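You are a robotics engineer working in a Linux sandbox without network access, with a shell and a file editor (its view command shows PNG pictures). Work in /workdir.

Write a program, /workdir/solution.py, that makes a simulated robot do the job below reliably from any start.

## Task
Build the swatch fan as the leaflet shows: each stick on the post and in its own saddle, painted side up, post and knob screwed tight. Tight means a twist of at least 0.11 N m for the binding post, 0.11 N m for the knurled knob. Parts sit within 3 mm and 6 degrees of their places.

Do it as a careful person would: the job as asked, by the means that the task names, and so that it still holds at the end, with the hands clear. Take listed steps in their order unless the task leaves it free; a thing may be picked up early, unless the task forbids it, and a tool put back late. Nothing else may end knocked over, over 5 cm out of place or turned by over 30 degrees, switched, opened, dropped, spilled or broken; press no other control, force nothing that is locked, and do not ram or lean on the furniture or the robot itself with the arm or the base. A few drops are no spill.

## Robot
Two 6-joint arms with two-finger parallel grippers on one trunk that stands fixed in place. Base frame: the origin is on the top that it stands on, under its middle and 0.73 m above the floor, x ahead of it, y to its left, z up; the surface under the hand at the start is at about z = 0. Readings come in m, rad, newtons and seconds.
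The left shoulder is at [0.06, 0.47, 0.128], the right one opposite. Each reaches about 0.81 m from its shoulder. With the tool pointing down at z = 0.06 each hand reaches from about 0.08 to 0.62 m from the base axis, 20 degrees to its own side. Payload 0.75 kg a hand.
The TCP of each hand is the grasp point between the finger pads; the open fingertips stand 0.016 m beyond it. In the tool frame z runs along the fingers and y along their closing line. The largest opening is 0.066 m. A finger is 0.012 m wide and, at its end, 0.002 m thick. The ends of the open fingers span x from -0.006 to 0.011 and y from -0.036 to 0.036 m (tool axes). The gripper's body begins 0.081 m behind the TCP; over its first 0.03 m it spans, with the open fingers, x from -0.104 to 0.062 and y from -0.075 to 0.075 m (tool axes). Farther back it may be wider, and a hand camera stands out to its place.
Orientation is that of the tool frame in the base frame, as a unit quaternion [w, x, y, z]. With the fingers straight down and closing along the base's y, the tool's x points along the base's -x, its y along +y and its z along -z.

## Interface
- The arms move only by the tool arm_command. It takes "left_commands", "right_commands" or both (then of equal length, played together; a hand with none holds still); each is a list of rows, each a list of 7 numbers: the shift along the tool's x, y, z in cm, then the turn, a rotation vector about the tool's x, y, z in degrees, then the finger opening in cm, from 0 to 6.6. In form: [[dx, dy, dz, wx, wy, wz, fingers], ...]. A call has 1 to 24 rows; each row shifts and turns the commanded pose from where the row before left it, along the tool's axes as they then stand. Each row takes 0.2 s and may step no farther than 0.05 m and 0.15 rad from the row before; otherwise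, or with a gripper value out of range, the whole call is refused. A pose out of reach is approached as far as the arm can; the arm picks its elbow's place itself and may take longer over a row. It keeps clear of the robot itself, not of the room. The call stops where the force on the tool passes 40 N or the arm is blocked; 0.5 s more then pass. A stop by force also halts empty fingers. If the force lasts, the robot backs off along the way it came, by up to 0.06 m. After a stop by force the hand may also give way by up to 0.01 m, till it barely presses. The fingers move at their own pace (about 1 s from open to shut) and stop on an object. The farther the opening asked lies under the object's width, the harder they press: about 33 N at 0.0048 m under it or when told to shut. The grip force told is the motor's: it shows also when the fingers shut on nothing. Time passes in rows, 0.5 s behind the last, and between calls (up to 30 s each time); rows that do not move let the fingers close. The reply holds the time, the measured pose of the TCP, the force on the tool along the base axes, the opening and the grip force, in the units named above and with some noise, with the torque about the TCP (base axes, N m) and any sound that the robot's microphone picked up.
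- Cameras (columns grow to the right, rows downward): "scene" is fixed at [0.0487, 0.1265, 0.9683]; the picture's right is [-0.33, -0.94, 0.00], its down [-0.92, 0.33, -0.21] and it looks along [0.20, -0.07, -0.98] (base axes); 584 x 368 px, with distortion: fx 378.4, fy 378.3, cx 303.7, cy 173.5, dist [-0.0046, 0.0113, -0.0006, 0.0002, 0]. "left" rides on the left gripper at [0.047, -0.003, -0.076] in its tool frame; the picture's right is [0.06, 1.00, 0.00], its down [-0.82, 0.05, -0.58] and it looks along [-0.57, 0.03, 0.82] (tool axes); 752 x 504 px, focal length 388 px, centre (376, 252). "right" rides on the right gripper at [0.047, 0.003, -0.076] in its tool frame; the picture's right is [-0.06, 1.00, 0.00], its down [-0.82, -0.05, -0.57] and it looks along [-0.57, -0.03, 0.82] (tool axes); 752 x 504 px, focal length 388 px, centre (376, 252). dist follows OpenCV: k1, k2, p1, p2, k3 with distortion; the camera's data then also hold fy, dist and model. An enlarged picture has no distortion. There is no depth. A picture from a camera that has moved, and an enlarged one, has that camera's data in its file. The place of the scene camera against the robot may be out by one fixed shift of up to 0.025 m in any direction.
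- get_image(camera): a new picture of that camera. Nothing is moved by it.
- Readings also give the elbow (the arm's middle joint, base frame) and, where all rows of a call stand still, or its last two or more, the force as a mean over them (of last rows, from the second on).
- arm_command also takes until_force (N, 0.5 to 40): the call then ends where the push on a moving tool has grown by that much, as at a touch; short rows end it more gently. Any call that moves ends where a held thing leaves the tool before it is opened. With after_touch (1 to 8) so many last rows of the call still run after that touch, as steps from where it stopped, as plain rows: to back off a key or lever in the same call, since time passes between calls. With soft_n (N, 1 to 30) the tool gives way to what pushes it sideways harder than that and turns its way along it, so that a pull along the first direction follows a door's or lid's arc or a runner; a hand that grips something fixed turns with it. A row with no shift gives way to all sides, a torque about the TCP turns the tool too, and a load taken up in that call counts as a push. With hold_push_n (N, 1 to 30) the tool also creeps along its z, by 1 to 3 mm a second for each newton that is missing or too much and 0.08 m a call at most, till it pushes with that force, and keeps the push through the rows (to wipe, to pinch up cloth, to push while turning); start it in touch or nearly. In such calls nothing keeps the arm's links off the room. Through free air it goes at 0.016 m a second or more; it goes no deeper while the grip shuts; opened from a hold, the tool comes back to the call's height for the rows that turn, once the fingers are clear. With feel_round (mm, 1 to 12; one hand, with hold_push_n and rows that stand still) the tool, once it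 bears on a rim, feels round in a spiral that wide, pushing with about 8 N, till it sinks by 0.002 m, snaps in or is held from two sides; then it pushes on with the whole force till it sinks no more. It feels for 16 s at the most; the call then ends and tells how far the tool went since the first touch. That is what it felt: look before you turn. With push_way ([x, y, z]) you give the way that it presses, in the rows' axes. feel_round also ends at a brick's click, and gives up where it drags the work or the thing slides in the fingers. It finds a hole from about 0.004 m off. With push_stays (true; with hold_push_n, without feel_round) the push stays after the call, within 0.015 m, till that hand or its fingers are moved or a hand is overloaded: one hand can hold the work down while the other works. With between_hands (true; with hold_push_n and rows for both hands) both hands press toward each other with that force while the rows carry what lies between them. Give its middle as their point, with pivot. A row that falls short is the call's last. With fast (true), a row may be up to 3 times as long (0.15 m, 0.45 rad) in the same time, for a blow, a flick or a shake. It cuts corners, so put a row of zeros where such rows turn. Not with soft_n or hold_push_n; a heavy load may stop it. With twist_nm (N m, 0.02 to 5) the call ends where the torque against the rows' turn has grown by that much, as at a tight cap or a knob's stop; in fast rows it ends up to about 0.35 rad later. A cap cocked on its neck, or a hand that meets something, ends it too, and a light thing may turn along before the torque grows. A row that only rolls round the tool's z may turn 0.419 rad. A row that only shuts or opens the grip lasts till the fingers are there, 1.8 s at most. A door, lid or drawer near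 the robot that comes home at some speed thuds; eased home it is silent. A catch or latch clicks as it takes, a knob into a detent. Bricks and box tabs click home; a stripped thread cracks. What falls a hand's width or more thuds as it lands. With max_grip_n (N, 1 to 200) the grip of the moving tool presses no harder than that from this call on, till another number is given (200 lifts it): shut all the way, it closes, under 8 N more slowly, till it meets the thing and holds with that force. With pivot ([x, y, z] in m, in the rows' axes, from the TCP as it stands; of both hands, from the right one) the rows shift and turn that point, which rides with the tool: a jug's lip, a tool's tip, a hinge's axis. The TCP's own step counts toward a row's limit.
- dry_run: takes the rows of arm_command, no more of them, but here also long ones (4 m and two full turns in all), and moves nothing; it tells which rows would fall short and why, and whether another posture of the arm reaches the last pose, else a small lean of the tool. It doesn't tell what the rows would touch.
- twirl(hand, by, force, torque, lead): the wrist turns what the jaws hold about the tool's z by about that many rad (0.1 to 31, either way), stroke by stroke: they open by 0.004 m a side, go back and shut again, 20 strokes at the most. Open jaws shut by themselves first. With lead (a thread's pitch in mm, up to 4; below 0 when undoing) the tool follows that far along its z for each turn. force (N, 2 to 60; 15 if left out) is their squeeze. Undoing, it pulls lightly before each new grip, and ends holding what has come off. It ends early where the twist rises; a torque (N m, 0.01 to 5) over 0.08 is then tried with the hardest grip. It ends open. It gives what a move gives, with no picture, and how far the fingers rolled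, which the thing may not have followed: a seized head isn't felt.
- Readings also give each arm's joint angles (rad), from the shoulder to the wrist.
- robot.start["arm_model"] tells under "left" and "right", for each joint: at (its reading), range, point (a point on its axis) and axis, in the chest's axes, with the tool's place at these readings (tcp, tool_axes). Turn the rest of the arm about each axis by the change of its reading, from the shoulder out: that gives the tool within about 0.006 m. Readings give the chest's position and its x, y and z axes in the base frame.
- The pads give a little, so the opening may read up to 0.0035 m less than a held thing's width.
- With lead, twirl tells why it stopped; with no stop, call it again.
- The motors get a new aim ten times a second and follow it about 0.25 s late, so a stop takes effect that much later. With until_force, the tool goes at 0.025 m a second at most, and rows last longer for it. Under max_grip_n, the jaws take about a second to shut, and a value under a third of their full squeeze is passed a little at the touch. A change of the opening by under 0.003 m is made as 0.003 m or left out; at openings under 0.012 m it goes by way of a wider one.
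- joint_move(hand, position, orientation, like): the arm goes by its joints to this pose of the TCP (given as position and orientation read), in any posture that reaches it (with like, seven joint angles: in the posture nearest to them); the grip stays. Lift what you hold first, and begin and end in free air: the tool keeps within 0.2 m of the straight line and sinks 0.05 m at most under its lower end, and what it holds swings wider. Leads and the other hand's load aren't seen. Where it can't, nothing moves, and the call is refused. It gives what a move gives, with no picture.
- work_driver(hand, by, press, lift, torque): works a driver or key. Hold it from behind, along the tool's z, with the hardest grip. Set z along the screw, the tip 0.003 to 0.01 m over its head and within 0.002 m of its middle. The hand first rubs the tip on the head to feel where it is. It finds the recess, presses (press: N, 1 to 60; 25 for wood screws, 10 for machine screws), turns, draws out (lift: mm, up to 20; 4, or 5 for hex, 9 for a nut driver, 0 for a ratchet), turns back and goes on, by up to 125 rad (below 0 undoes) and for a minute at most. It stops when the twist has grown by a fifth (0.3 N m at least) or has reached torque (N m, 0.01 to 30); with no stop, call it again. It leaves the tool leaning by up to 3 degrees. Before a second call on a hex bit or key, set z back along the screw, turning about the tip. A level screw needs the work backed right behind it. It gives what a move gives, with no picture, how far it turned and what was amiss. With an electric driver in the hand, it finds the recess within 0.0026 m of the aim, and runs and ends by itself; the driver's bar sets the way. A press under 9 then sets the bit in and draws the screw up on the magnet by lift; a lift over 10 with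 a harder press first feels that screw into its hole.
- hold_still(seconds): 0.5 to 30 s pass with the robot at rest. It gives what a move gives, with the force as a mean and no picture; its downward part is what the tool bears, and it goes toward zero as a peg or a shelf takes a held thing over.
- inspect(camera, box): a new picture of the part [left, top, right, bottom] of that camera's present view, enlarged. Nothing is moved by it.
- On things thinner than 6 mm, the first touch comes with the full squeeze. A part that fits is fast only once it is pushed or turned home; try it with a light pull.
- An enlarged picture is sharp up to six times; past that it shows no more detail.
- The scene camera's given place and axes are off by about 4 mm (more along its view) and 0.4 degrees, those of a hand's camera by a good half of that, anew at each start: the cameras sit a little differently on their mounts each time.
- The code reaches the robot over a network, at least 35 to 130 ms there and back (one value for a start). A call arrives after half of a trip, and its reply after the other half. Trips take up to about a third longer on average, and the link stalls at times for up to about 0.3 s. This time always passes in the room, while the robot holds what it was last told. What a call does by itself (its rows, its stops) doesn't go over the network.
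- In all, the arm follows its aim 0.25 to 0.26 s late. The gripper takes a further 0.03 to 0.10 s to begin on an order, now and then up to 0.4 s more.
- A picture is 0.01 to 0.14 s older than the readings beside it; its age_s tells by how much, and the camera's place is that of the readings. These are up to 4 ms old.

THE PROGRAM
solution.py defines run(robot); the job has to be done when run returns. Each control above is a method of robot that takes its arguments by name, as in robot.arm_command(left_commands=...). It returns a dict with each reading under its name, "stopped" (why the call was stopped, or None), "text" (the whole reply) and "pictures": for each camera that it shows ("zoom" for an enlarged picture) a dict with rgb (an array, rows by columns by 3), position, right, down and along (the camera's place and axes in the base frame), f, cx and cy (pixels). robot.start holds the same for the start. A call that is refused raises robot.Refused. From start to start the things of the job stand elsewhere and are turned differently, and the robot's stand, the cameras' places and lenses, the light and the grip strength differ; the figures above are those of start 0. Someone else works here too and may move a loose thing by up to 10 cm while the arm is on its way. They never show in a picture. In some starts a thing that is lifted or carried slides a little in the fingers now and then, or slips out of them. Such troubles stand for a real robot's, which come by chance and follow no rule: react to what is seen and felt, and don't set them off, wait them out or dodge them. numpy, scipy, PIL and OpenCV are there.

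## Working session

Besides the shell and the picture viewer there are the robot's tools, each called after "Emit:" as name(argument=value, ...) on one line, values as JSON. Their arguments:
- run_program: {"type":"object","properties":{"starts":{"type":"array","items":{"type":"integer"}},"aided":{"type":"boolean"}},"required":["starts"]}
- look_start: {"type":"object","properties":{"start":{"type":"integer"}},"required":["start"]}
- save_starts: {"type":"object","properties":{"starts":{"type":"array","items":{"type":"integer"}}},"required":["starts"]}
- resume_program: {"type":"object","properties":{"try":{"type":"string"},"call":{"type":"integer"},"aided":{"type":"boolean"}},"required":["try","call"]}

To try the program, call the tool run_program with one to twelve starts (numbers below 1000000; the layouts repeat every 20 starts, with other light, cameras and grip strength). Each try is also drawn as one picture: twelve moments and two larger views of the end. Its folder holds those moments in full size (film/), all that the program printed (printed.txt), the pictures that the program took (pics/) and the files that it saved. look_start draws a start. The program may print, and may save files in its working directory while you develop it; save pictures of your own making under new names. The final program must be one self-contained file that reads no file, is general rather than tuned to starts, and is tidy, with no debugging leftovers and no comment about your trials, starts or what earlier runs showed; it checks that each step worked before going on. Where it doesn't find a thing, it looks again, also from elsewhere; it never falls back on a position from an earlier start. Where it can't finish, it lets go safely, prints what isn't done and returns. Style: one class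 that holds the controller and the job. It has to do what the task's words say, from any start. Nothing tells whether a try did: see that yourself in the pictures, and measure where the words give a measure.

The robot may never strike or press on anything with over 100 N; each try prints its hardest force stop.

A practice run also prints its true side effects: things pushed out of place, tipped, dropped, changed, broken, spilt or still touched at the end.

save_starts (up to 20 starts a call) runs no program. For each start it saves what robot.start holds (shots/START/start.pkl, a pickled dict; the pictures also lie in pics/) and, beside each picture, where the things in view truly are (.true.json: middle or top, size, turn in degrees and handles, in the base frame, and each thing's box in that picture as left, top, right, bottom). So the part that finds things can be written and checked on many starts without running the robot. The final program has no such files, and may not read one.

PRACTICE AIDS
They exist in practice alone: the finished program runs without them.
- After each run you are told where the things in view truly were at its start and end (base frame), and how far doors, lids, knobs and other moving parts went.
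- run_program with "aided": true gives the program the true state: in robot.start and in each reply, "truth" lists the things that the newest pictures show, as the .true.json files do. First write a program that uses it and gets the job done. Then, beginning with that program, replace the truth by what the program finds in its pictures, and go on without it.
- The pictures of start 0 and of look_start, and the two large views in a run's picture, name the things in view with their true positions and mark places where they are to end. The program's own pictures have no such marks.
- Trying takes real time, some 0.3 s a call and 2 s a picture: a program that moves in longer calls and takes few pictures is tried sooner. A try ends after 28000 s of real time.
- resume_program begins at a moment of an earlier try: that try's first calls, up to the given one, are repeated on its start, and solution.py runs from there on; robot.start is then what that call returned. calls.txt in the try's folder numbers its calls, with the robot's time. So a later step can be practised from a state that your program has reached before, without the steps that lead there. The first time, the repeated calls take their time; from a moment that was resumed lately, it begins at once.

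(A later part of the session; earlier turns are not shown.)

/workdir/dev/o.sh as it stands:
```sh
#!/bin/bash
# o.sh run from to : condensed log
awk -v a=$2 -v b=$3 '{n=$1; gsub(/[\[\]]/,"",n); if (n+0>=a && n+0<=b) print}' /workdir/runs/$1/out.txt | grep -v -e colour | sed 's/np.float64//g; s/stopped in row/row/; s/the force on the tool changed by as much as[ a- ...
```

```bash
cd /workdir/dev; sed -n 1,300p p5_build.py
```

```text
    # -------------------------------------------------------------- what is where

    def fan_shape(self):
        """The stand with all that has been built on it."""
        return STAND + [solid for name in self.built for solid in placed(*FAN[name])]

    def columns(self, without=None, later=False):
        """Upright cylinders (x, y, top, radius) round the robot's feet, the fan and the other loose parts.

        With later, they stand as they will when the turn of the part that is left out has come."""
        columns = [(0, 0, 1, 0.048), (*self.stand[:2, 3], STUD_TOP, 0.003)]
        columns += [(*apply(self.stand, (x, y, PLATE_TOP)), r) for x, y, r in ((0.02, 0, 0.05), (0, 0.06, 0.028), (0, -0.06, 0.028))]
        columns += [(*arm.points[0, :2], *size) for arm in self.arms for size in ((0.05, 0.115), (0.25, 0.07))]
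        columns += [(*apply(self.stand @ saddle, (0.078, 0, 0.007)), 0.01) for saddle in SADDLES]
        if without in NAILS and self.loose[without].T[2, 3] < 10 * MM:
            columns += self.ledges
        parts = {name: (part.shape, part.T) for name, part in self.loose.items() if name != without}
        for name in list(FAN)[:list(FAN).index(without)] if later else self.built:
            parts[name] = FAN[name][0], self.stand @ FAN[name][1]
        return np.vstack([columns, *(columns_round(shape, T) for shape, T in parts.values())])

    def find_stand(self, views):
        """Check that the stand is where it was, and search for it if it is not."""
        sight = confirm(views, self.fan_shape(), self.stand, 8 * MM)
        if sight.score < 0.45:
            guesses = scan(table_map(views, PLATE_TOP, 4 * MM), STAND[:1], np.arange(0, 360, 6) * DEG, 8)
            sight = max([sight] + [confirm(views, self.fan_shape(), T, 15 * MM) for T in guesses], key=lambda s: s.score)
        if sight.score > 0.4 and norm(local_step(self.stand, sight.T) * (1, 1, 0, 0, 0, 0.1)) > 4 * MM:
            self.stand = at(*sight.T[:2, 3], 0, yaw_of(sight.T))

    def find_loose_parts(self, plan, views):
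        """Search for the loose parts; any that is not found may still be where it last lay."""
        names, before = [name for name in FAN if name not in self.built], self.loose
        fitted = [self.stand @ FAN[name][1] for name in self.built if name in NAILS]
        self.loose = find_sticks(views, [name for name in names if name in NAILS], fitted)
        self.loose.update(find_small_parts(plan, views, names, self.columns()[:, :3]))
        for name in before.keys() - self.loose.keys():
            sight = confirm(views, before[name].shape, before[name].T, 6 * MM)
            if sight.score > 0.4:
                self.loose[name] = sight
        for part in self.loose.values():
            del part.views

    def take_stock(self, views):
        """Find the stand, the parts that are still loose, and whatever else takes up room on the table."""
        self.find_stand(views)
        plan = table_map(views, 11 * MM, 2 * MM)
        self.find_loose_parts(plan, views)
        self.must_survey = False
        known = self.columns()
        self.marks = plan.points[::2, ::2, :2][plan.odd[::2, ::2] > 0.2]
        crowded = plan.points[::6, ::6, :2][cv2.GaussianBlur(plan.odd, (0, 0), 5)[::6, ::6] > 0.2]
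        self.clutter = crowded[(norm(crowded[:, None] - known[:, :2]) - known[:, 3]).min(1) > 28 * MM]
        print('stock', {n: (p.T[:3, 3] * 1e3).round().tolist() + [round(yaw_of(p.T) / DEG), round(float(p.score), 2)] for n, p in self.loose.items()})  #D

    def survey_if_need_be(self):
        if self.must_survey:
            self.take_stock([view for arm in self.arms for view in self.survey_with(arm)])

    # -------------------------------------------------------------- choosing how to move a part

    def merit(self, arm, T, opening, columns):
        """How well the arm can work at T and just above it: up to 20, and minus infinity if it cannot."""
        if gap(T[:3, 3], self.stand[:3, 3]) < 0.02:
            columns = columns[norm(columns[:, :2] - self.stand[:2, 3]) > 0.07]
        room = room_for_hand(T, opening, columns)
        q = posture_for(arm, T) if room > 0 else None
        raised = None if q is None else posture_for(arm, at(z=HOVER) @ T, q)
        if raised is None:
            return -np.inf
        if len(self.clutter):
            room = min(room, 0.02 + room_for_hand(T, opening, np.c_[self.clutter, np.tile((0.12, 0), (len(self.clutter), 1))]))
        ease = np.array([raised[2] - STRAIGHTEST_ELBOW, q[4] - STRAIGHTEST_WRIST, *np.minimum(q - arm.limits[:, 0], arm.limits[:, 1] - q)])
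        strain = np.maximum(12 - ease / DEG, 0).sum() + 0.5 * abs(q[5]) + 2 * max(165 - gap(T[:3, 3], arm.points[0]) / MM, 0)
        snags = sum(norm(local_step(T, snag) * (1, 1, 0.3, 0.06, 0.06, 0.06)) < 0.035 for snag in arm.snags)
        return min(room / MM, 20) - strain - 15 * snags - self.chance.uniform(0, 1)

    def best_of(self, arm, poses, grip, opening, columns):
        merits = [self.merit(arm, T @ grip, opening, columns) for T in poses]
        return max(merits), poses[np.argmax(merits)]

    def plan(self, name, grips, places, later=False, squeeze=0.0):
        """The best arm, grip and place for moving a loose part; the merit is that of both ends together.

        With squeeze the fingers open less and may push that far against what lies beside the part."""
        part, columns = self.loose[name], self.columns(name, later)
        columns[columns[:, 2] < 0.03, 3] -= squeeze
        spare = max(JAW_ROOM - 3 * squeeze, 4 * MM)
        plan = SimpleNamespace(merit=-np.inf, name=name, shape=part.shape)
        for arm in self.arms if places else []:
            for drawback, grip in grips:
                width = width_in(part.shape, grip)
                taking, source = self.best_of(arm, all_turns(part.shape, part.T), grip, width + spare, columns)
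                if taking + 20 - drawback > plan.merit:
                    putting, place = self.best_of(arm, places, grip, width + spare, columns)
                    if taking + putting - drawback > plan.merit:
                        vars(plan).update(merit=taking + putting - drawback, arm=arm, grip=grip, source=source, place=place,
                                          width=width, opening=width + spare)
        print('plan', name, plan.merit > -np.inf and (plan.arm.name, round(plan.merit, 1), 'lean', round(np.arctan2(plan.grip[0, 2], -plan.grip[2, 2]) / DEG), 'place', (plan.place[:3, 3] * 1e3).round(), round(yaw_of(plan.place @ plan.grip @ FINGERS_DOWN) / DEG), 'from', round(yaw_of(plan.source @ plan.grip @ FINGERS_DOWN) / DEG)))  #D
        return plan

    def next_step(self, name, shape, T):
        """The grips (each with its drawback) and the places for the step that this part needs next."""
        if shape is LYING_POST:
            return ([(0, pinch(45 * MM, -35 * DEG, 0.8 * MM)), (3, pinch(45 * MM, -28 * DEG, 0.8 * MM))],
                    [at(z=1 * MM) @ spot @ pitched(6 * DEG) @ inverse(LYING) for spot in self.handy_places(name, POST)])
        seat = self.stand @ FAN[name][1]
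        if shape is STICK:
            seat[2, 3] = max(seat[2, 3] + 5 * MM, 45 * MM)
            return stick_grips(on_rest(T)), [seat]
        return round_grips((0, 15, 30)) if shape is COLLAR else [(0, SCREW_GRIP)], all_turns(shape, seat)

    def free_places(self, name, shape, count=10):
        """Poses on the bare table, near the stand and well apart, in which a part of this shape has room."""
        grid = np.dstack(np.meshgrid(np.arange(0.05, 0.51, 0.005), np.arange(-0.41, 0.41, 0.005), indexing="ij"))
        room = cKDTree(self.marks).query(grid)[0]
        for x, y, _, radius in [*self.columns(name), *self.columns(name, later=True), *self.ledges]:
            room = np.minimum(room, norm(grid - (x, y)) - radius)
        room = np.pad(room[3:-3, 3:-3], 3)
        half = 64 * MM if shape is STICK else 34 * MM if shape is LYING_POST else 0
        yaws = np.arange(0, 360, 20 if half else 360) * DEG
        axes = np.linspace(-half, half, 13)[:, None] * np.c_[np.cos(yaws), np.sin(yaws)][:, None]
        room = np.dstack([np.min([np.roll(room, shift, (0, 1)) for shift in np.round(-axis / 0.005).astype(int)], 0)
                          for axis in axes])
        fits = room > (18 if shape is STICK else 26) * MM
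        liking = np.minimum(room.max(2), 0.045) - norm(grid - self.stand[:2, 3]) / 10
        spots, places = [], []
        for cell in sorted(map(tuple, np.argwhere(fits.any(2))), key=lambda cell: -liking[cell]):
            if len(spots) < count and all(norm(grid[cell] - spot) > 0.045 for spot in spots):
                spots.append(grid[cell])
                places += [at(*grid[cell], 0, yaw) @ at(-half) for yaw in yaws[fits[cell]]]
        return places

    def handy_places(self, name, shape):
        """Free places from which one of the arms could do the part's next step."""
        grips, places = self.next_step(name, shape, np.eye(4))
        columns, opening = self.columns(name, later=True), width_in(shape, grips[0][1]) + JAW_ROOM
        able = [(self.best_of(arm, places, grip, opening, columns)[0] - drawback, arm, grip)
                for arm in self.arms for drawback, grip in grips if places]
        able = sorted(able, key=lambda option: -option[0])[:3]
        return [T for place in self.free_places(name, shape)
                if any(putting + self.merit(arm, T @ grip, opening, columns) > GOOD_PLAN + 4
                       for putting, arm, grip in able if putting > 0 for T in all_turns(shape, place))
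                for T in all_turns(shape, place)]

    def plan_relay(self, name, places, must):
        """Plan to put a part down in one of these places; if it must be, squeeze the fingers in to take it."""
        part = self.loose[name]
        if part.shape is LYING_POST:
            grips = [(abs(lean) / 10, pinch(38 * MM, lean * DEG, 0.8 * MM, yaw)) for lean in (0, -20, 20, -35, 35) for yaw in (0, np.pi)]
        elif part.shape is STICK:
            grips = stick_grips(on_rest(part.T)) + stick_grips(False, places=(30, 55, 75))
        else:
            grips = round_grips((0, 15, 30, 45))
        for squeeze in (0, 1.5, 3, 6):
            plan = self.plan(name, grips, places, squeeze=squeeze * MM)
            if plan.merit > -np.inf or not must:
                break
        return plan

    # -------------------------------------------------------------- taking and putting down

    def locate(self, plan, T, off_by):
        """Look at the part that is expected at T, and give its pose."""
        view = plan.view = self.look(plan.arm)
        fit = fit_loose(view, plan.shape, T, off_by)
        print(' locate', plan.name, round(fit.score, 2), fit.count, local_step(T, fit.T) / U6, fit.doubt[:3] / MM, 'z', round(fit.T[2, 3] / MM, 1))  #D
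        REC.log[-1]['fits'] = [('lying' if plan.shape is LYING_POST else plan.name, fit.T)]  #D
        if fit.score < (0.32 if plan.name == "post" else 0.4):
            raise Setback(f"the {plan.name} is not where it was")
        if plan.shape is STICK and in_sight(view, project(view, apply(fit.T, NAIL_POINTS))).all():
            unlike = dict(zip(NAILS, misfits(view, fit.T)))
            print('  colour', round(unlike[plan.name], 2), min(unlike, key=unlike.get), round(min(unlike.values()), 2))  #D
            if unlike[plan.name] > min(unlike.values()) + 0.2:
                raise Setback(f"another stick lies where the {plan.name} one was")
        return fit.T

    def take(self, plan):
        """Pick the part up as planned, and note in the plan where it lay and how it is held."""
        arm, T = plan.arm, plan.source
        self.go(arm, at(z=HOVER) @ T @ plan.grip)
        T = self.locate(plan, T, 12 * MM)
        self.line(arm, at(z=20 * MM) @ T @ plan.grip)
        T = self.locate(plan, T, 3 * MM)
        self.jaws(arm, plan.opening)
        if lowest_corner(T @ plan.grip) < 7 * MM:
            self.line(arm, at(z=7 * MM) @ T @ plan.grip)
            self.touch_down(arm, at(z=-9 * MM) @ T @ plan.grip)
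            print(' table at', round(lowest_corner(arm.hand) * 1e3, 1), 'seen', round(T[2, 3] * 1e3, 1))  #D
            T = at(z=lowest_corner(arm.hand) + max(lowest_corner(plan.grip), 0) - lowest_corner(T @ plan.grip)) @ T
        self.line(arm, T @ plan.grip, pace=0.01)
        self.settle(arm, T @ plan.grip, 1.0 * MM)
        if plan.shape is STICK and T[2, 3] < 5 * MM:
            self.line(arm, at(z=-1.5 * MM) @ T @ plan.grip, pace=0.002)     # keep the fingertips on the table
        self.jaws(arm, 0)
        print(' gripped', plan.name, arm.opening, local_step(T @ plan.grip, arm.hand) / U6)  #D
        if arm.opening < 2 * MM:                                            # something may have held the fingers up
            self.ledges += [(*apply(arm.hand, tip)[:2], 4 * MM, 4 * MM) for tip in both_fingers(FINGERTIP[:3, 3], plan.opening)]
        self.check_grip(plan)
        askew = local_step(inverse(plan.grip), inverse(arm.hand) @ T) * (1, 0, 1, 0, 1, plan.shape is STICK)
        plan.source, plan.held, self.carried = T, nudged(inverse(plan.grip), askew), plan
        on_post = gap(T[:3, 3], self.stand[:3, 3]) < 6 * MM
        self.line(arm, at(z=POST_TOP + 5 * MM - T[2, 3] if on_post else 25 * MM) @ arm.hand, pace=0.003 if on_post else 0.01)

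    @staticmethod
    def check_grip(plan):
        if not -4 * MM < plan.arm.opening - plan.width < 2 * MM:
            raise Setback(f"the {plan.name} is not between the fingers")

    def let_go(self, plan):
        self.jaws(plan.arm, plan.opening)
        self.line(plan.arm, at(z=HOVER / 2) @ plan.arm.hand)
        self.jaws(plan.arm, OPEN)

    def set_down(self, plan):
        """Put the held part on the table at the planned place and draw back; gives its pose."""
        arm = plan.arm
        grip = plan.place @ inverse(plan.held)
        self.go(arm, at(z=15 * MM) @ grip)
        if arm.opening < 2 * MM:
            raise Setback(f"the {plan.name} has slipped out")
        self.touch_down(arm, at(z=-8 * MM) @ grip)
        print(' set down', base_step(grip, arm.hand) / U6)  #D
        rest, self.carried = arm.hand @ plan.held, None
        self.jaws(arm, plan.opening)
        if plan.name == "post":
            self.jaws(arm, 50 * MM)
        self.line(arm, at(z=0.02) @ arm.hand @ at(z=-0.03 if plan.name == "post" else 0))
        self.rise(arm)
        self.jaws(arm, OPEN)
        return rest

    def relay(self, plan):
        """Move a loose part to another place on the table."""
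        if plan.merit == -np.inf:
            raise Setback(f"the {plan.name} is out of reach")
        self.take(plan)
        rest = self.set_down(plan)
        self.loose[plan.name].T = at(*rest[:2, 3], 0, yaw_of(rest))

    def lies_face_down(self, name):
        """Look at a stick from close above, if a hand can get there; tells whether two looks show its back."""
        part = self.loose[name]
        for _ in range(2):
            plan = self.plan(name, STICK_VIEWS, [part.T])
            if plan.merit < 0:
                return False
            self.go(plan.arm, part.T @ plan.grip)
            part.T = self.locate(plan, part.T, 15 * MM)
            if not face_down(plan.view, part.T):
                return False
        return True

    def turn_over(self, name):
        """Move a stick to where a hand has room, stand it on its nail there, and lay it down on its other side."""
        part, columns = self.loose[name], self.columns(name)
        places = [part.T] * int(axis_of(part.T)[:, 2].max() < 5 * MM) + self.free_places(name, STICK, 16)
        merits = np.array([[min(self.merit(arm, T @ TURN_OVER[k], 30 * MM, columns) for k in (0, 3, 5, 8)) for T in places]
                           for arm in self.arms])
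        arm = self.arms[merits.max(1).argmax()]
        good = [T for T, merit in zip(places, merits[merits.max(1).argmax()]) if merit > max(merits.max() - 8, 0)]
        print('turn', arm.name, len(good), np.sort(merits)[:, -4:].ravel())  #D
        if not any(T is part.T for T in good):
            self.relay(self.plan_relay(name, good, True))
        plan = SimpleNamespace(name=name, shape=STICK, arm=arm, grip=TURN_OVER[0], source=part.T, opening=30 * MM,
                               width=width_in(STICK, TURN_OVER[0]))
        self.take(plan)
        for tool in TURN_OVER[1:4]:
            self.line(arm, plan.source @ tool)
        self.carried = None
        for tool in TURN_OVER[4:]:
            self.line(arm, plan.source @ tool, pace=0.006, max_grip_n=LIGHT_GRIP)
        self.let_go(plan)
        part.T = at(*apply(plan.source, (138 * MM, 0, 0))[:2], 0, yaw_of(plan.source) + np.pi)

    # -------------------------------------------------------------- building

    def find_fan(self, view, guess, off_by, screens, turns=(0,)):
        """The stand's pose in the picture; where it fits badly, it may have been turned or pushed."""
        def attempt(turn, reach):
            return fit_shape(view, self.fan_shape(), guess @ at(yaw=turn * DEG), [4 * MM] * 3 + [0.4 * DEG] * 2 + [2 * DEG], reach, screens)

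        fan = best(attempt(turn, off_by) for turn in turns)
        if fan.score < 0.4:
            fan = best([fan] + [attempt(turn, 15 * MM) for turn in range(-12, 13, 4)])
        print('  fan', round(fan.score, 2), fan.count, local_step(guess, fan.T) / U6)  #D
        if fan.score < 0.3:
            raise Setback("the stand is not where it was")
        return fan.T

    def observe(self, plan, off_by=3 * MM):
        """Find both the held part and the fan in one picture; gives the part's offset from the line it is to go down."""
        self.check_grip(plan)
        view = self.look(plan.arm)
        part = fit_held(view, plan.shape, plan.arm.hand @ plan.held)
        slid = local_step(plan.arm.hand @ plan.held, part.T)  #D
        if part.score < 0.25:
            raise Setback(f"the {plan.name} has shifted in the fingers")
        plan.stand = self.find_fan(view, plan.stand, off_by, placed(plan.shape, part.T))
```

```bash
cd /workdir/dev; sed -n 301,600p p5_build.py; cat harness.py full.py e15.py
```

```text
        plan.held = inverse(plan.arm.hand) @ part.T
        REC.log[-1]['fits'] = [(plan.name, part.T), (list(self.built), plan.stand)]  #D
        print(' sight', plan.name, round(part.score, 2), 'slid', slid / U6, 'rel', local_step(plan.stand @ at(z=STUD_TOP if plan.shape is POST else POST_TOP, yaw=yaw_of(plan.line)), part.T) / U6)  #D
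        return local_step(plan.stand @ plan.line, part.T)

    @staticmethod
    def lined_up(plan, height):
        """The tool's pose with the held part at this height on the line it is to go down."""
        return plan.stand @ at(z=height) @ plan.line @ inverse(plan.held)

    def ease_past(self, plan, edge, miss):
        """Get the held part past the edge at this height with light pushes, lifting it to aim anew if it catches."""
        arm, pushes, catches = plan.arm, 0, 0
        for _ in range(40):
            if norm(miss[:2]) < (1.3 if pushes else 0.8) * MM and miss[2] < edge + 7 * MM and pushes < 3:
                pushes += 1
                if plan.name in SCREWS:
                    plan.line = plan.line @ at(yaw=-0.2)
                self.line(arm, self.lined_up(plan, min(miss[2], edge - 1 * MM) - 3.5 * MM), pace=0.002)
            else:
                if pushes:
                    self.line(arm, at(z=max(edge + 2 * MM - miss[2], 0)) @ arm.hand, pace=0.01)
                    plan.line[:2, 3] = min(0.25 * catches, 1) * MM * circle(1, 5)[2 * catches % 5]
                    pushes, catches = 0, catches + 1
                self.line(arm, self.lined_up(plan, edge + 2 * MM), pace=0.01)
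                self.settle(arm, self.lined_up(plan, edge + 2 * MM))
            miss = self.observe(plan)
            past = norm(miss[:2]) < 1.6 * MM and miss[2] < edge - (1.7 if plan.shape is KNOB else 2.7) * MM
            if plan.name in SCREWS:
                self.mounted = plan if past else None
            if past and (plan.name not in SCREWS or pushes > 1 and norm(miss[3:5]) < 4 * DEG):
                return miss
        raise Setback(f"the {plan.name} does not go on")

    def lower_to_seat(self, plan):
        """Slide the held stick or collar down the post till the fingertips are just above the stack."""
        for _ in range(4):
            height = FAN[plan.name][1][2, 3] - min(0, lowest_corner(inverse(plan.held)))
            self.touch_down(plan.arm, self.lined_up(plan, height - 1 * MM), 15)
            miss = self.observe(plan)
            if miss[2] < height + 3 * MM and abs(miss[5]) < 1 * DEG:
                return
        raise Setback(f"the {plan.name} does not go down to its place")

    def thread(self, plan):
        """Bring the held part over the stud or the post, and down as far as it goes without screwing."""
        plan.stand, plan.line = self.stand, at(yaw=yaw_of(inverse(self.stand) @ plan.place))
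        tip = STUD_TOP if plan.shape is POST else POST_TOP
        self.go(plan.arm, self.lined_up(plan, max(tip + 12 * MM, 75 * MM)))
        miss = self.observe(plan, 10 * MM)
        if plan.shape is POST:
            self.line(plan.arm, self.lined_up(plan, tip + 12 * MM))
            miss = self.observe(plan)
        miss = self.ease_past(plan, tip, miss)
        if plan.name not in SCREWS:
            self.ease_past(plan, POST_LEDGE, miss)
            self.lower_to_seat(plan)
        self.carried, self.mounted = None, plan

    def regrip(self, plan):
        """Open, turn the wrist back and centre the fingers on the part that is being screwed."""
        arm = plan.arm
        self.jaws(arm, plan.opening)
        T = arm.hand @ inverse(SCREW_GRIP)
        if abs(T[2, :2]).max() > 2 * DEG:
            self.settle(arm, at(*T[:3, 3], yaw_of(T)) @ SCREW_GRIP, 1.0 * MM)
        self.roll(arm, -STROKE_END, 0.41)
        T = at(*T[:3, 3], yaw_of(arm.hand @ inverse(SCREW_GRIP)))
        for _ in range(3):
            fit = fit_shape(self.look(arm), plan.shape, T, level(2 * MM, 2 * MM, 0.1 * DEG), 5 * MM)
            T, miss = fit.T, local_step(fit.T @ SCREW_GRIP, arm.hand)
            print('  regrip', round(fit.score, 2), miss / U6, (T[:3, 3] - self.stand[:3, 3]) / MM)  #D
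            REC.log[-1]['fits'] = [(plan.name, fit.T)]  #D
            if fit.score < 0.22:
                raise Setback(f"the {plan.name} is not on its thread")
            if norm(miss[:3] * (1, 1, 0.5)) < 1.2 * MM:
                break
            self.settle(arm, at(*T[:3, 3], yaw_of(T)) @ SCREW_GRIP)

    def run_down(self, arm):
        """Turn on through the rest of a stroke; tells whether the twist rose on the way."""
        return any(self.roll(arm, goal, 0.15, LEAD, twist_nm=0.05) or arm.twist > 0.2 for goal in (0, STROKE_END))

    def turn_on(self, arm):
        """Turn on by a small step; gives the torque that the wrist then exerts."""
        self.roll(arm, arm.spin * arm.aim[5] + 0.05, 0.1)
        return arm.twist

    def screw(self, plan):
        """Turn the part down in strokes of the wrist, and from its seat on in small steps till it is tight."""
        arm, seated = plan.arm, False
        self.reset_aim(arm)
        for _ in range(18):
            self.regrip(plan)
            friction = np.mean([self.turn_on(arm) for _ in range(7)][1:]) if seated else None
            self.jaws(arm, 0)
            self.check_grip(plan)
            twists = []
            while seated and len(twists) < 16:
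                twists.append(self.turn_on(arm) - friction)
                if len(twists) >= 3 and np.mean(twists[-3:]) > TIGHT or len(twists) == 16 and np.mean(twists[-8:]) > JUST_TIGHT:
                    print('  tight', np.round(twists, 2))  #D
                    return
            if seated: print('  not tight', np.round(twists, 2))  #D
            seated = seated and np.mean(twists[-8:]) > 0.06 or self.run_down(arm)
        raise Setback(f"the {plan.name} does not get tight")

    def look_at_place(self, plan, stand):
        """Find the stand, and on it the part that should be near its place; gives the part's fit."""
        view, seat = self.look(plan.arm), FAN[plan.name][1]
        if plan.shape is not STICK:
            seat = seat @ at(yaw=yaw_of(inverse(stand) @ plan.arm.hand @ FINGERS_DOWN))
        turns = range(-16, 5, 4) if plan.name in SCREWS else (0,)
        stand = self.find_fan(view, stand, 8 * MM, placed(plan.shape, stand @ seat), turns)
        self.stand = at(*stand[:2, 3], 0, yaw_of(stand))
        part = fit_held(view, plan.shape, stand @ seat)
        miss = local_step(stand @ seat, part.T)
        part.on_post = part.score > 0.25 and norm(miss[:2]) < 4 * MM
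        part.upright = norm(miss[3:5]) < 8 * DEG
        part.in_place = (part.on_post and max(norm(miss[:2]), 0.75 * abs(miss[2])) < 2.2 * MM
                         and (plan.shape is not STICK or norm(miss[4:]) < 2.5 * DEG))
        REC.log[-1]['fits'] = [(plan.name, part.T), (list(self.built), stand)]  #D
        print(' place', plan.name, round(part.score, 2), miss / U6)  #D
        return part

    def finish(self, plan):
        """Screw the part on the post tight if it is a screw, let go, and see that it lies in its place."""
        stand = plan.stand
        if plan.name in SCREWS:
            self.screw(plan)
            stand = pose((*(plan.arm.hand @ inverse(SCREW_GRIP))[:2, 3] - stand[:2, 3], 0)) @ stand
        self.let_go(plan)
        if not self.look_at_place(plan, stand).in_place:
            raise Setback(f"the {plan.name} is not in its place")

    def take_up_again(self, plan):
        """Go back to a part that was left on the stand; tells whether it could be finished there."""
        above = at(z=HOVER / 2) @ self.stand @ FAN[plan.name][1]
        above = self.best_of(plan.arm, all_turns(plan.shape, above), plan.grip, OPEN, self.columns(plan.name))[1]
        self.go(plan.arm, above @ plan.grip)
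        part = self.look_at_place(plan, self.stand)
        if plan.name in SCREWS and part.on_post and part.upright:
            self.line(plan.arm, at(*part.T[:3, 3], yaw_of(part.T)) @ SCREW_GRIP, pace=0.01)
            plan.stand = self.stand
            self.finish(plan)
            return True
        if part.on_post:
            self.loose[plan.name] = SimpleNamespace(shape=plan.shape, T=part.T)
        return part.in_place and plan.name not in SCREWS

    def in_the_way(self, name, margin):
        """Whether a stick that is fitted before this part would come within the margin of it."""
        part, earlier = self.loose[name], list(FAN)[1:list(FAN).index(name)]
        own = np.array(columns_round(part.shape, part.T))[:, None]
        fan = np.array([column for other in earlier for column in columns_round(FAN[other][0], self.stand @ FAN[other][1])])
        return bool(earlier) and (norm(own[..., :2] - fan[:, :2]) - own[..., 3] - fan[:, 3]).min() < margin

    def make_ready(self, name, early=False):
        """Move the part or stand it up till it can be brought to the stand; gives the plan for that, or None."""
        for _ in range(4):
            part = self.loose[name]
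            plan = self.plan(name, *self.next_step(name, part.shape, part.T), later=True)
            if early and self.in_the_way(name, (3 if part.shape is STICK else 10) * MM):
                plan.merit = -np.inf
            relay = plan
            if plan.merit < GOOD_PLAN:
                relay = self.plan_relay(name, self.handy_places(name, part.shape), plan.merit == -np.inf and not early)
            if relay.merit > plan.merit + 6:
                self.relay(relay)
            elif plan.merit == -np.inf:
                return None
            elif part.shape is LYING_POST:
                self.take(plan)
                rest = self.set_down(plan) @ LYING
                part.shape, part.T = POST, at(*rest[:2, 3])
            else:
                return plan
        return None

    def clear_the_way(self):
        """Move the parts that the growing fan would cover or hem in, while they can still be reached."""
        self.survey_if_need_be()
        for name in self.loose:
            if self.in_the_way(name, 45 * MM):
                self.make_ready(name, early=True)

    def fit(self, name):
        """Bring one part from the table to its place on the stand."""
        self.survey_if_need_be()
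        if not (self.mounted and self.take_up_again(self.mounted)):
            self.mounted = None
            if name not in self.loose:
                raise Setback(f"the {name} is nowhere to be seen")
            if name in NAILS and self.lies_face_down(name):
                self.turn_over(name)
                if self.lies_face_down(name):
                    raise Setback(f"the {name} still lies painted side down")
            plan = self.make_ready(name)
            if plan is None:
                raise Setback(f"the {name} is out of reach")
            self.take(plan)
            self.thread(plan)
            mark(name + '_on')  #D
            self.finish(plan)
        self.mounted = None
        self.built.append(name)
        self.loose.pop(name, None)

    def inspect_fan(self):
        """Look at the finished fan from above till each stick's nail has been seen in its place."""
        for arm in self.arms:
            self.park(self.arms[arm is self.arms[0]])
            for q in self.survey_poses(arm)[:4]:
                if self.unseen:
                    self.rise(arm)
                    self.travel(arm, q)
                    view = self.look(arm)
                    stand = fit_shape(view, self.fan_shape(), self.stand, level(4 * MM, 4 * MM, 2 * DEG), 10 * MM).T
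                    print('inspect', np.array([misfits(view, stand @ FAN[name][1])[k] for k, name in enumerate(NAILS)]))  #D
                    self.unseen = [name for k, name in enumerate(NAILS)
                                   if name in self.unseen and misfits(view, stand @ FAN[name][1])[k] > 0.4]

    def recover(self):
        """Put back whatever is still in the fingers, and get both hands clear."""
        plan, self.carried, self.must_survey = self.carried, None, True
        for arm in self.arms:
            self.reset_aim(arm)
        if plan and not self.mounted and plan.arm.opening > 2 * MM:
            with suppress(*self.troubles):
                self.line(plan.arm, at(z=max(0, CLEAR_HEIGHT - 0.015 - plan.arm.hand[2, 3])) @ plan.arm.hand, pace=0.005)
            try:
                self.set_down(SimpleNamespace(**{**vars(plan), "place": plan.source}))
            except self.troubles:
                with suppress(*self.troubles):
                    self.touch_down(plan.arm, at(z=-lowest_corner(plan.arm.hand)) @ plan.arm.hand)
        for arm in self.arms:
            with suppress(*self.troubles):
                self.jaws(arm, arm.opening + JAW_ROOM)
                self.rise(arm)
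                self.jaws(arm, OPEN)

    def persist(self, step, *details):
        """Do a step; after a setback, let go and try again. Tells whether it worked."""
        for _ in range(ATTEMPTS):
            try:
                step(*details)
                mark(details[0] if step == self.fit else step.__name__)  #D
                return True
            except self.troubles as reason:
                print(f"Setback: {reason}")
                if not isinstance(reason, Setback): print(traceback.format_exc())  #D
                mark(f'{details[0] if step == self.fit else step.__name__}_fail{_}')  #D
                self.recover()
        return False

    def build(self):
        """Fit the parts in their order, draw both hands back, and say what is not done."""
        if self.stand is not None or self.persist(self.calibrate):
            for name in FAN:
                REC.tag = name  #D
                if name in self.built: continue  #D
                if self.built == ["post"]:
                    self.persist(self.clear_the_way)
                if not self.persist(self.fit, name):
                    break
        missing = [name for name in FAN if name not in self.built]
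        if not missing:
            self.persist(self.inspect_fan)
        for arm in self.arms:
            self.persist(self.park, arm)
        if missing:
            print("Not done; these parts are not fitted:", ", ".join(missing))
        elif self.unseen:
            print("Built, but these sticks were not seen in their places at the end:", ", ".join(self.unseen))
        else:
            print("The fan is built.")


# ======================= development harness =======================
import resource, pickle, time, base64, zlib, traceback, builtins
np.set_printoptions(precision=2, suppress=True, linewidth=200)
class Rec:
    def __init__(s, robot):
        s.r = robot; s.start = robot.start; s.Refused = robot.Refused; s.log = []; s.tag = ''; s.truth = {}; s.job = None; s.n = 0
        s.last = robot.start; s.lines = []
    def __getattr__(s, name):
        def call(**k):
            r = getattr(s.r, name)(**k); s.n += 1
            e = {a: b for a, b in r.items() if a != 'pictures'}
            e['pictures'] = {c: dict(p, rgb=None) for c, p in r.get('pictures', {}).items()}
            if 'left_position' in r: s.last = r
            st = {a.name: dict(q=a.q, aim=a.aim, opening=a.opening, faults=a.faults, mount=a.mount) for a in s.job.arms} if s.job else None
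            s.log.append(dict(name=name, args=k, reply=e, tag=s.tag, state=st, n=s.n))
            return r
        return call
    def save(s, **extra):
        st = {a: b for a, b in s.start.items()}
        pickle.dump(dict(start=st, log=s.log, **extra), open('log.pkl', 'wb'))
        open('out.txt', 'w').write('\n'.join(s.lines))
REC = None
U6 = np.repeat([MM, DEG], 3)
def print(*a):
    if REC is None: return builtins.print(*a)
    REC.lines.append(f'[{REC.n}] ' + ' '.join(str(x) for x in a))
def state_of(job):
    st = {k: v for k, v in vars(job).items() if k not in ('robot', 'survey', 'sightings', 'troubles')}
    for k in ('carried', 'mounted'):
        if st.get(k): st[k] = SimpleNamespace(**{**vars(st[k]), 'shape': 'lying' if st[k].shape is LYING_POST else st[k].name})
    if 'loose' in st: st['loose'] = {n: SimpleNamespace(T=p.T, shape='lying' if p.shape is LYING_POST else n) for n, p in st['loose'].items()}
    return st
def job_from(st, robot=None):
    job = SwatchFan.__new__(SwatchFan); vars(job).update(st); job.robot = robot
    for a in job.arms: a.spin = np.sign(a.axes[5] @ a.tool[:3, 2]); a.snags = getattr(a, 'snags', [])
    job.loose = {n: SimpleNamespace(T=p.T, shape=LYING_POST if p.shape == 'lying' else FAN[n][0]) for n, p in job.loose.items()}
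    job.must_survey = st.get('must_survey', False); job.unseen = list(NAILS); job.ledges = st.get('ledges', [])
    if robot: job.troubles = Setback, robot.Refused, ValueError, LookupError, cv2.error
    for k in ('carried', 'mounted'):
        p = st.get(k); setattr(job, k, p)
        if p: p.shape = LYING_POST if isinstance(p.shape, str) and p.shape == 'lying' else FAN[p.name][0]
    return job
def mark(name):
    REC.marks[name] = (getattr(REC.job, 'calls0', 0) + REC.n, pickle.dumps(dict(state_of(REC.job), calls0=getattr(REC.job, 'calls0', 0) + REC.n)))
def harness(robot, body, state=None):
    global REC
    REC = rec = Rec(robot); t = time.process_time(); rec.marks = {}
    if state is None: job = SwatchFan(rec)
    else:
        job = job_from(pickle.loads(zlib.decompress(base64.b64decode(state))), rec)
    rec.job = job
    try: body(job, rec)
    except Exception: builtins.print(traceback.format_exc()[-80:]); print(traceback.format_exc())
    finally:
        builtins.print('built', len(job.built), job.unseen, [l.replace('Setback: ', '').replace('stopped in ', '')[:60] for l in rec.lines if '] Setback: ' in l], 'calls', rec.n, 'cpu', round(time.process_time() - t), 'MB', resource.getrusage(resource.RUSAGE_SELF).ru_maxrss // 1024)
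        rec.save(state=state_of(job), marks=rec.marks)
def zoom(job, arm, X, half):
    hand = true_pose(arm, arm.q); v = SimpleNamespace(camera=hand @ arm.mount, focal=387.9, centre=np.array([376, 252.]))
    u, w = project(v, X); hv = half * 504 / 752; u = np.clip(u, half, 752 - half); w = np.clip(w, hv, 504 - hv)
    p = job.robot.inspect(camera=arm.name, box=[int(u - half), int(w - hv), int(u + half), int(w + hv)])['pictures']['zoom']
    return job.view_of(arm, p, arm.q, arm.opening)
def aim_at(arm, X, yaw, lean, dist, row=0.0, roll=0):
    T = hand_pose((0, 0, 0), yaw * DEG, lean * DEG) @ pose(turn=(roll * DEG, 0, 0)); C = T @ arm.mount
    s = C[:3, :3] @ (0, row, 1); T[:3, 3] += np.array(X) - C[:3, 3] - s / norm(s) * dist
    return T
def body(job, rec):
    if STATE is not None: job.jaws(job.arms[0], job.arms[0].jaws)
    job.build()
def run(robot): harness(robot, body, STATE)
def body(job, rec):
    rng = np.random.default_rng(int(abs(rec.start['left_position'][0] * 1e4 + rec.start['right_position'][1] * 1e6)))
    names = list(FAN); todo = set(rng.choice(names[1:13], 3, replace=False)) | {names[int(rng.choice([0, 13, 14]))]}
    take = job.take
    def take_and_drop(plan):
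        take(plan)
        if plan.name in todo:
            todo.discard(plan.name); arm = plan.arm
            try: job.line(arm, at(z=rng.uniform(0, 0.06)) @ arm.hand)
            except Setback: pass
            job.jaws(arm, arm.opening + 8 * MM); job.jaws(arm, 0)
            raise Setback('drop ' + plan.name)
    job.take = take_and_drop
    try: job.build()
    finally: del job.take
_state_of = state_of
def state_of(job): return {k: v for k, v in _state_of(job).items() if k != 'take'}
def run(robot): harness(robot, body, STATE)
```

```bash
cd /workdir/dev; ls ../runs/040_start203 | head -20; ./o.sh 040_start203 0 700 260 | grep -e Setback -e stock -e locate -e plan -e SOUND | cut -c1-700 | head -90; cat sf.py tr.py dl.py
```

```text
calls.txt
film
film.png
log.pkl
out.txt
pics
printed.txt
solution.py
[79] stock {'white': [226.0, 275.0, 15.0, 88, 0.68], 'black': [299.0, -59.0, 15.0, -93, 0.67], 'orange': [261.0, 274.0, 15.0, 86, 0.67], 'brown': [193.0, -50.0, 15.0, -93, 0.67], 'green': [156.0, 279.0, 16.0, 87, 0.67], 'purple': [264.0, -54.0, 15.0, -95, 0.66
[79] plan post ('left', (20.5), 'lean', -35, 'place', array([152., 90., 2.]), -160, 'from', 35)
[83] locate post 0.63 197 [-0.12 -0.53 -0.01 0. 0. -0.23] [0.38 0.29 0.96] z 0.3
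[85] locate post 0.57 237 [ 0.32 0.29 0.47 -0. 0. -0.22] [0.4 0.26 0.77] z 0.7
[109] plan post ('left', (39.4), 'lean', 0, 'place', array([241., 115., 12.]), -60, 'from', -100)
[113] locate post 0.56 223 [ 0.05 -3.23 1.34 0. 0. -0.02] [0.49 0.14 1.26] z 1.3
[115] locate post 0.53 274 [ 0.01 -0.19 -0.05 -0. -0. 0.11] [0.45 0.14 0.76] z 1.3
[127] Setback: a part has slipped out of the fingers
[163] stock {'blue': [296.0, 273.0, 15.0, 87, 0.68], 'green': [155.0, 277.0, 16.0, 86, 0.68], 'white': [226.0, 274.0, 15.0, 88, 0.67], 'brown': [193.0, -51.0, 15.0, -93, 0.67], 'orange': [261.0, 273.0, 16.0, 86, 0.67], 'purple': [263.0, -55.0, 15.0, -94, 0.67]
[163] plan post False
[163] plan post ('left', (37.9), 'lean', 0, 'place', array([399., 215., 0.]), 0, 'from', 55)
[169] locate post 0.62 205 [ 1.27 0.65 -0.05 -0. 0. -0.18] [0.39 0.27 0.78] z 0.0
[171] locate post 0.63 237 [-0.02 -0.04 0.91 0. 0. 0.02] [0.41 0.25 0.61] z 0.9
[182] Setback: a part has slipped out of the fingers
[221] stock {'blue': [296.0, 273.0, 16.0, 87, 0.68], 'white': [226.0, 275.0, 15.0, 88, 0.68], 'orange': [261.0, 274.0, 16.0, 86, 0.67], 'purple': [263.0, -54.0, 15.0, -94, 0.67], 'green': [156.0, 278.0, 16.0, 86, 0.67], 'brown': [193.0, -50.0, 15.0, -93, 0.67]
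[221] plan post False
[221] plan post ('left', (37.6), 'lean', 0, 'place', array([128., 101., 0.]), -120, 'from', 47)
[227] locate post 0.64 201 [ 0.31 -0.23 0.9 -0. 0. -0.33] [0.39 0.27 0.77] z 0.8
[229] locate post 0.57 235 [-0.81 0.15 -0.91 0. -0. 0.05] [0.43 0.29 0.65] z -0.1
[252] plan post ('left', (38.0), 'lean', -35, 'place', array([82., 80., 2.]), -160, 'from', 60)
[256] locate post 0.55 192 [-0.67 -2.01 1.59 0. 0. 0.7 ] [0.36 0.31 0.88] z 1.6
[258] locate post 0.51 239 [-0.06 -0.49 0.69 -0. 0. 0.29] [0.33 0.27 0.65] z 2.3
[269] Setback: a part has slipped out of the fingers
[308] stock {'green': [156.0, 278.0, 16.0, 86, 0.68], 'brown': [193.0, -51.0, 15.0, -93, 0.67], 'purple': [263.0, -55.0, 15.0, -95, 0.67], 'white': [226.0, 275.0, 15.0, 88, 0.67], 'orange': [261.0, 275.0, 16.0, 86, 0.67], 'blue': [296.0, 273.0, 15.0, 87, 0.66]
[308] plan post ('left', (37.8), 'lean', -35, 'place', array([373., 183., 2.]), -120, 'from', 60)
[314] locate post 0.54 191 [-1.15 -1.5 1.4 0. 0. -0.06] [0.38 0.33 0.91] z 1.4
[316] locate post 0.52 238 [-0.29 -0.48 0.57 -0. 0. 0.31] [0.34 0.29 0.66] z 2.0
[339] plan post ('left', (33.8), 'lean', 0, 'place', array([241., 115., 12.]), -80, 'from', -60)
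[343] locate post 0.58 228 [-0.14 -4.13 1.13 -0. -0. 0.06] [0.44 0.14 1.13] z 1.1
[345] locate post 0.52 276 [ 0.1 0.2 0.12 -0. -0. -0.06] [0.45 0.15 0.74] z 1.2
[414] plan white ('left', (37.6), 'lean', 0, 'place', array([241., 116., 59.]), -64, 'from', 88)
[414] plan orange ('left', (31.1), 'lean', 0, 'place', array([241., 116., 45.]), 62, 'from', 86)
[414] plan blue ('left', (32.6), 'lean', 0, 'place', array([241., 116., 45.]), 6, 'from', 87)
[414] plan grey ('left', (38.0), 'lean', 0, 'place', array([241., 116., 56.]), -50, 'from', 88)
[414] plan red ('right', (38.6), 'lean', 0, 'place', array([228., -53., 15.]), 88, 'from', 88)
[420] locate red 0.73 170 [ 1.96 0.28 0.87 -0. 0. -0.06] [0.44 0.23 0.69] z 15.7
[420] plan red ('left', (32.8), 'lean', 0, 'place', array([241., 116., 45.]), 76, 'from', -93)
[426] locate red 0.74 302 [-1.96 0.54 -1.66 -0. -0. 0.13] [0.42 0.17 0.93] z 14.0
[428] locate red 0.75 369 [ 0.03 -0.09 0.78 -0. -0. 0.01] [0.41 0.16 0.79] z 14.8
[455] plan orange ('left', (38.6), 'lean', 0, 'place', array([261., 275., 16.]), -94, 'from', -94)
[461] locate orange 0.73 215 [-0.11 -1.18 1.12 -0. 0. -0.1 ] [0.47 0.22 0.75] z 16.8
[461] plan orange ('left', (31.4), 'lean', 0, 'place', array([241., 116., 45.]), 61, 'from', 86)
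[466] locate orange 0.73 239 [-2.67 -0.2 -0.14 0. -0. 0.09] [0.39 0.17 0.89] z 16.6
[468] locate orange 0.74 296 [ 0.04 -0.28 0.12 -0. -0. -0.01] [0.4 0.16 0.76] z 16.8
[501] plan yellow ('right', (37.9), 'lean', 0, 'place', array([340., -58., 0.]), -2, 'from', -2)
[507] locate yellow 0.4 285 [ 1.93 -7.08 14.33 0. -0. -0.26] [0.99 0.62 1.9 ] z 14.8
[507] Setback: the yellow is not where it was
[547] stock {'blue': [296.0, 272.0, 15.0, 87, 0.68], 'black': [298.0, -57.0, 15.0, -93, 0.68], 'white': [226.0, 275.0, 15.0, 88, 0.67], 'green': [156.0, 278.0, 16.0, 87, 0.67], 'brown': [193.0, -50.0, 15.0, -93, 0.67], 'purple': [263.0, -55.0, 15.0, -95, 0.67]
[547] plan yellow ('right', (38.5), 'lean', 0, 'place', array([333., -59., 14.]), -2, 'from', -2)
[552] locate yellow 0.5 264 [ 1.25 -0.03 0.2 0. -0. -0.65] [0.61 0.48 1.36] z 14.6
[552] plan yellow ('left', (30.0), 'lean', 12, 'place', array([241., 116., 45.]), 47, 'from', -92)
[558] locate yellow 0.14 218 [ 7.67 0.81 -7.02 -0. -0.01 0.38] [3.5 3.37 2.49] z 7.6
[558] Setback: the yellow is not where it was
[597] stock {'blue': [296.0, 271.0, 16.0, 87, 0.68], 'purple': [263.0, -55.0, 15.0, -95, 0.68], 'brown': [193.0, -50.0, 15.0, -93, 0.67], 'black': [300.0, -58.0, 15.0, -94, 0.67], 'white': [225.0, 274.0, 15.0, 88, 0.67], 'green': [155.0, 278.0, 16.0, 86, 0.67]
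[597] plan yellow ('right', (38.3), 'lean', 0, 'place', array([335., -60., 15.]), -3, 'from', -3)
[602] locate yellow 0.55 265 [-0.21 -2.42 0.06 0. -0. 0. ] [0.43 0.37 0.99] z 14.6
[602] plan yellow ('left', (27.9), 'lean', 12, 'place', array([241., 116., 45.]), 47, 'from', -93)
[608] locate yellow 0.12 224 [ 7.33 0.28 -6.89 0. -0.01 0.73] [3.7 3.44 2.48] z 7.7
[608] Setback: the yellow is not where it was
[647] stock {'blue': [296.0, 272.0, 15.0, 87, 0.68], 'purple': [264.0, -55.0, 15.0, -94, 0.67], 'white': [226.0, 275.0, 15.0, 88, 0.67], 'black': [301.0, -57.0, 15.0, -94, 0.67], 'green': [156.0, 278.0, 16.0, 86, 0.67], 'brown': [194.0, -50.0, 15.0, -93, 0.66]
[647] plan yellow ('right', (38.5), 'lean', 0, 'place', array([336., -59., 15.]), -3, 'from', -3)
[652] locate yellow 0.53 262 [ 1. -3.54 0.38 -0. -0. -0.02] [0.44 0.34 1.03] z 15.0
[652] plan yellow ('left', (27.6), 'lean', 12, 'place', array([241., 116., 45.]), 47, 'from', -93)
[658] locate yellow 0.1 242 [-1.36 0.66 -1.54 -0. 0. 0.39] [3.77 3.57 2.56] z 13.5
[658] Setback: the yellow is not where it was
[699] stock {'blue': [295.0, 272.0, 15.0, 87, 0.68], 'purple': [264.0, -56.0, 15.0, -95, 0.67], 'white': [226.0, 275.0, 15.0, 88, 0.67], 'green': [155.0, 278.0, 16.0, 86, 0.67], 'brown': [193.0, -50.0, 15.0, -93, 0.67], 'black': [300.0, -58.0, 15.0, -93, 0.66]
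[699] plan yellow ('right', (38.3), 'lean', 0, 'place', array([335., -60., 15.]), -2, 'from', -2)
# sf.py run cols scale ns|- [box]: pictures with their fits drawn
from dl import *
d=load(sys.argv[1]); ns=sys.argv[4].split(',') if len(sys.argv)>4 and sys.argv[4]!='-' else None
box=eval(sys.argv[5]) if len(sys.argv)>5 else (0,0,752,504); ims=[]
for v in views(d,ns=ns and [e['n'] for e in d['log'] if str(e['n']) in ns or e['tag'] in ns]):
    if ns is None or str(v.n) in ns or v.e['tag'] in ns:
        items=[((STAND+[s for n in k for s in placed(*FAN[n])]) if isinstance(k,list) else LYING_POST if k=='lying' else FAN[k][0],T) for k,T in v.e.get('fits',[])]
        sc=max(1,int(float(sys.argv[3]))); im=draw(v,items,sc,0.8)[box[1]*sc:box[3]*sc,box[0]*sc:box[2]*sc].copy(); cv2.putText(im,f"{v.n} {v.e['tag']}",(4,22),0,.7,(255,0,0),2); ims.append(im)
mont(ims,int(sys.argv[2]),min(1,float(sys.argv[3])))
# tr.py run a b name [near x y r]: changes of the truth
from dl import *
d=load(sys.argv[1]); a,b=int(sys.argv[2]),int(sys.argv[3]); seen=set()
for e in [dict(n=0,reply=d['start'])]+d['log'][:b]:
    for t in e['reply'].get('truth',[]) or []:
        if sys.argv[4] in t['name']:
            k=(t['name'],*np.round(np.array(t['centre'])*1e3).astype(int).tolist(),t['yaw'],t['tilt'])
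            if k not in seen and e['n']>=a: builtins.print(e['n'],k[1:],end='; ')
            seen.add(k)
print()
from core import *
import pickle,sys,time
np.set_printoptions(precision=2,suppress=True,linewidth=200)
U=np.repeat([MM,DEG],3)
def load(run):
    import glob,os
    d=pickle.load(open(f'/workdir/runs/{run}/log.pkl','rb'))
    ps=[p for e in d['log'] for p in e['reply']['pictures'].values()]
    fs=sorted((f for f in glob.glob(f'/workdir/runs/{run}/pics/*.png') if not os.path.basename(f).startswith('000')),key=lambda f:int(os.path.basename(f).split('_')[0]))
    for p,f in zip(ps[::-1],fs[::-1]): p['file']=f
    return d
def pic(p): return cv2.imdecode(p['png'],1) if 'png' in p else np.ascontiguousarray(cv2.imread(p['file'])[...,::-1])
def views(d,tag=None,final=True,name=None,ns=None):
    out=[]; arms={a.name:a for a in d['state']['arms']}; truth=None
    for e in d['log']:
        for c,p in e['reply']['pictures'].items():
            if (tag is None or e['tag']==tag or (callable(tag) and tag(e['tag']))) and e['args'].get('camera') in arms and name in(None,e['name']) and (ns is None or e['n'] in ns):
                p=dict(p,rgb=pic(p)); h=e['args']['camera']; st=e['state'][h]
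                v=SwatchFan.view_of(arms[h],p,st['q'],st['opening']); v.e=e; v.arm=arms[h]; v.hand=true_pose(arms[h],st['q']); v.n=e['n']; out.append(v)
    return out
def mont(ims,cols,sc=1,out='/workdir/tmp/m.png'):
    ims=[cv2.resize(i,None,fx=sc,fy=sc,interpolation=cv2.INTER_AREA if sc<1 else cv2.INTER_CUBIC) if sc!=1 else i for i in ims]
    h=max(i.shape[0] for i in ims); w=max(i.shape[1] for i in ims); rows=(len(ims)+cols-1)//cols
    M=np.zeros((rows*h,cols*w,3),np.uint8)
    for k,i in enumerate(ims):
        if i.ndim==2: i=np.dstack([i]*3)
        M[k//cols*h:k//cols*h+i.shape[0],k%cols*w:k%cols*w+i.shape[1]]=i
    cv2.imwrite(out,M[...,::-1])
def draw(v,items,sc=1,gamma=1,crop=None,text=None):
    im=cv2.resize((255*(v.rgb/255.)**gamma).astype(np.uint8),None,fx=sc,fy=sc,interpolation=cv2.INTER_CUBIC); allp=[]
    for (shape,T),col in zip(items,[(255,0,0),(0,200,0),(0,80,255),(255,0,255)]*9):
        pp=norm(T[:3,3]-v.camera[:3,3])/v.focal
        P=apply(T,visible_edges(shape,apply(inverse(T),v.camera[:3,3]),pp*3/sc)[0]); uv=project(v,P); uv=uv[in_sight(v,uv)]; uv=((uv+.5)*sc).astype(int); im[uv[:,1],uv[:,0]]=col; allp.append(uv)
    if crop:
        uv=allp[0] if len(allp[0]) else np.array([[376,252]]); c=(uv.min(0)+uv.max(0))//2; w,h=crop; x=int(np.clip(c[0]-w//2,0,max(0,im.shape[1]-w))); y=int(np.clip(c[1]-h//2,0,max(0,im.shape[0]-h))); im=im[y:y+h,x:x+w].copy()
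    if text: cv2.putText(im,str(text),(4,14),0,.5,(255,0,0),1)
    return im
def truth(d):
    out={}
    for t in d['start'].get('truth',[]): out.setdefault(t['name'],[]).append(t)
    return out
CAL={s:(f'010_start{s}' if s in(0,8) else f'014_start{s}' if s<7 else f'017_start{s}') for s in range(20)}
def all_truth(d):
    T={}
    for e in [dict(reply=d['start'])]+d['log']:
        for t in e['reply'].get('truth',[]) or []: T.setdefault(t['name'],{}).setdefault(tuple(np.round(t['centre'],3)),t)
    return {k:list(v.values()) for k,v in T.items()}
def caljob(s): return job_from(pickle.loads(pickle.load(open(f'/workdir/runs/cal{s}/log.pkl','rb'))['marks']['cal'][1]))
```

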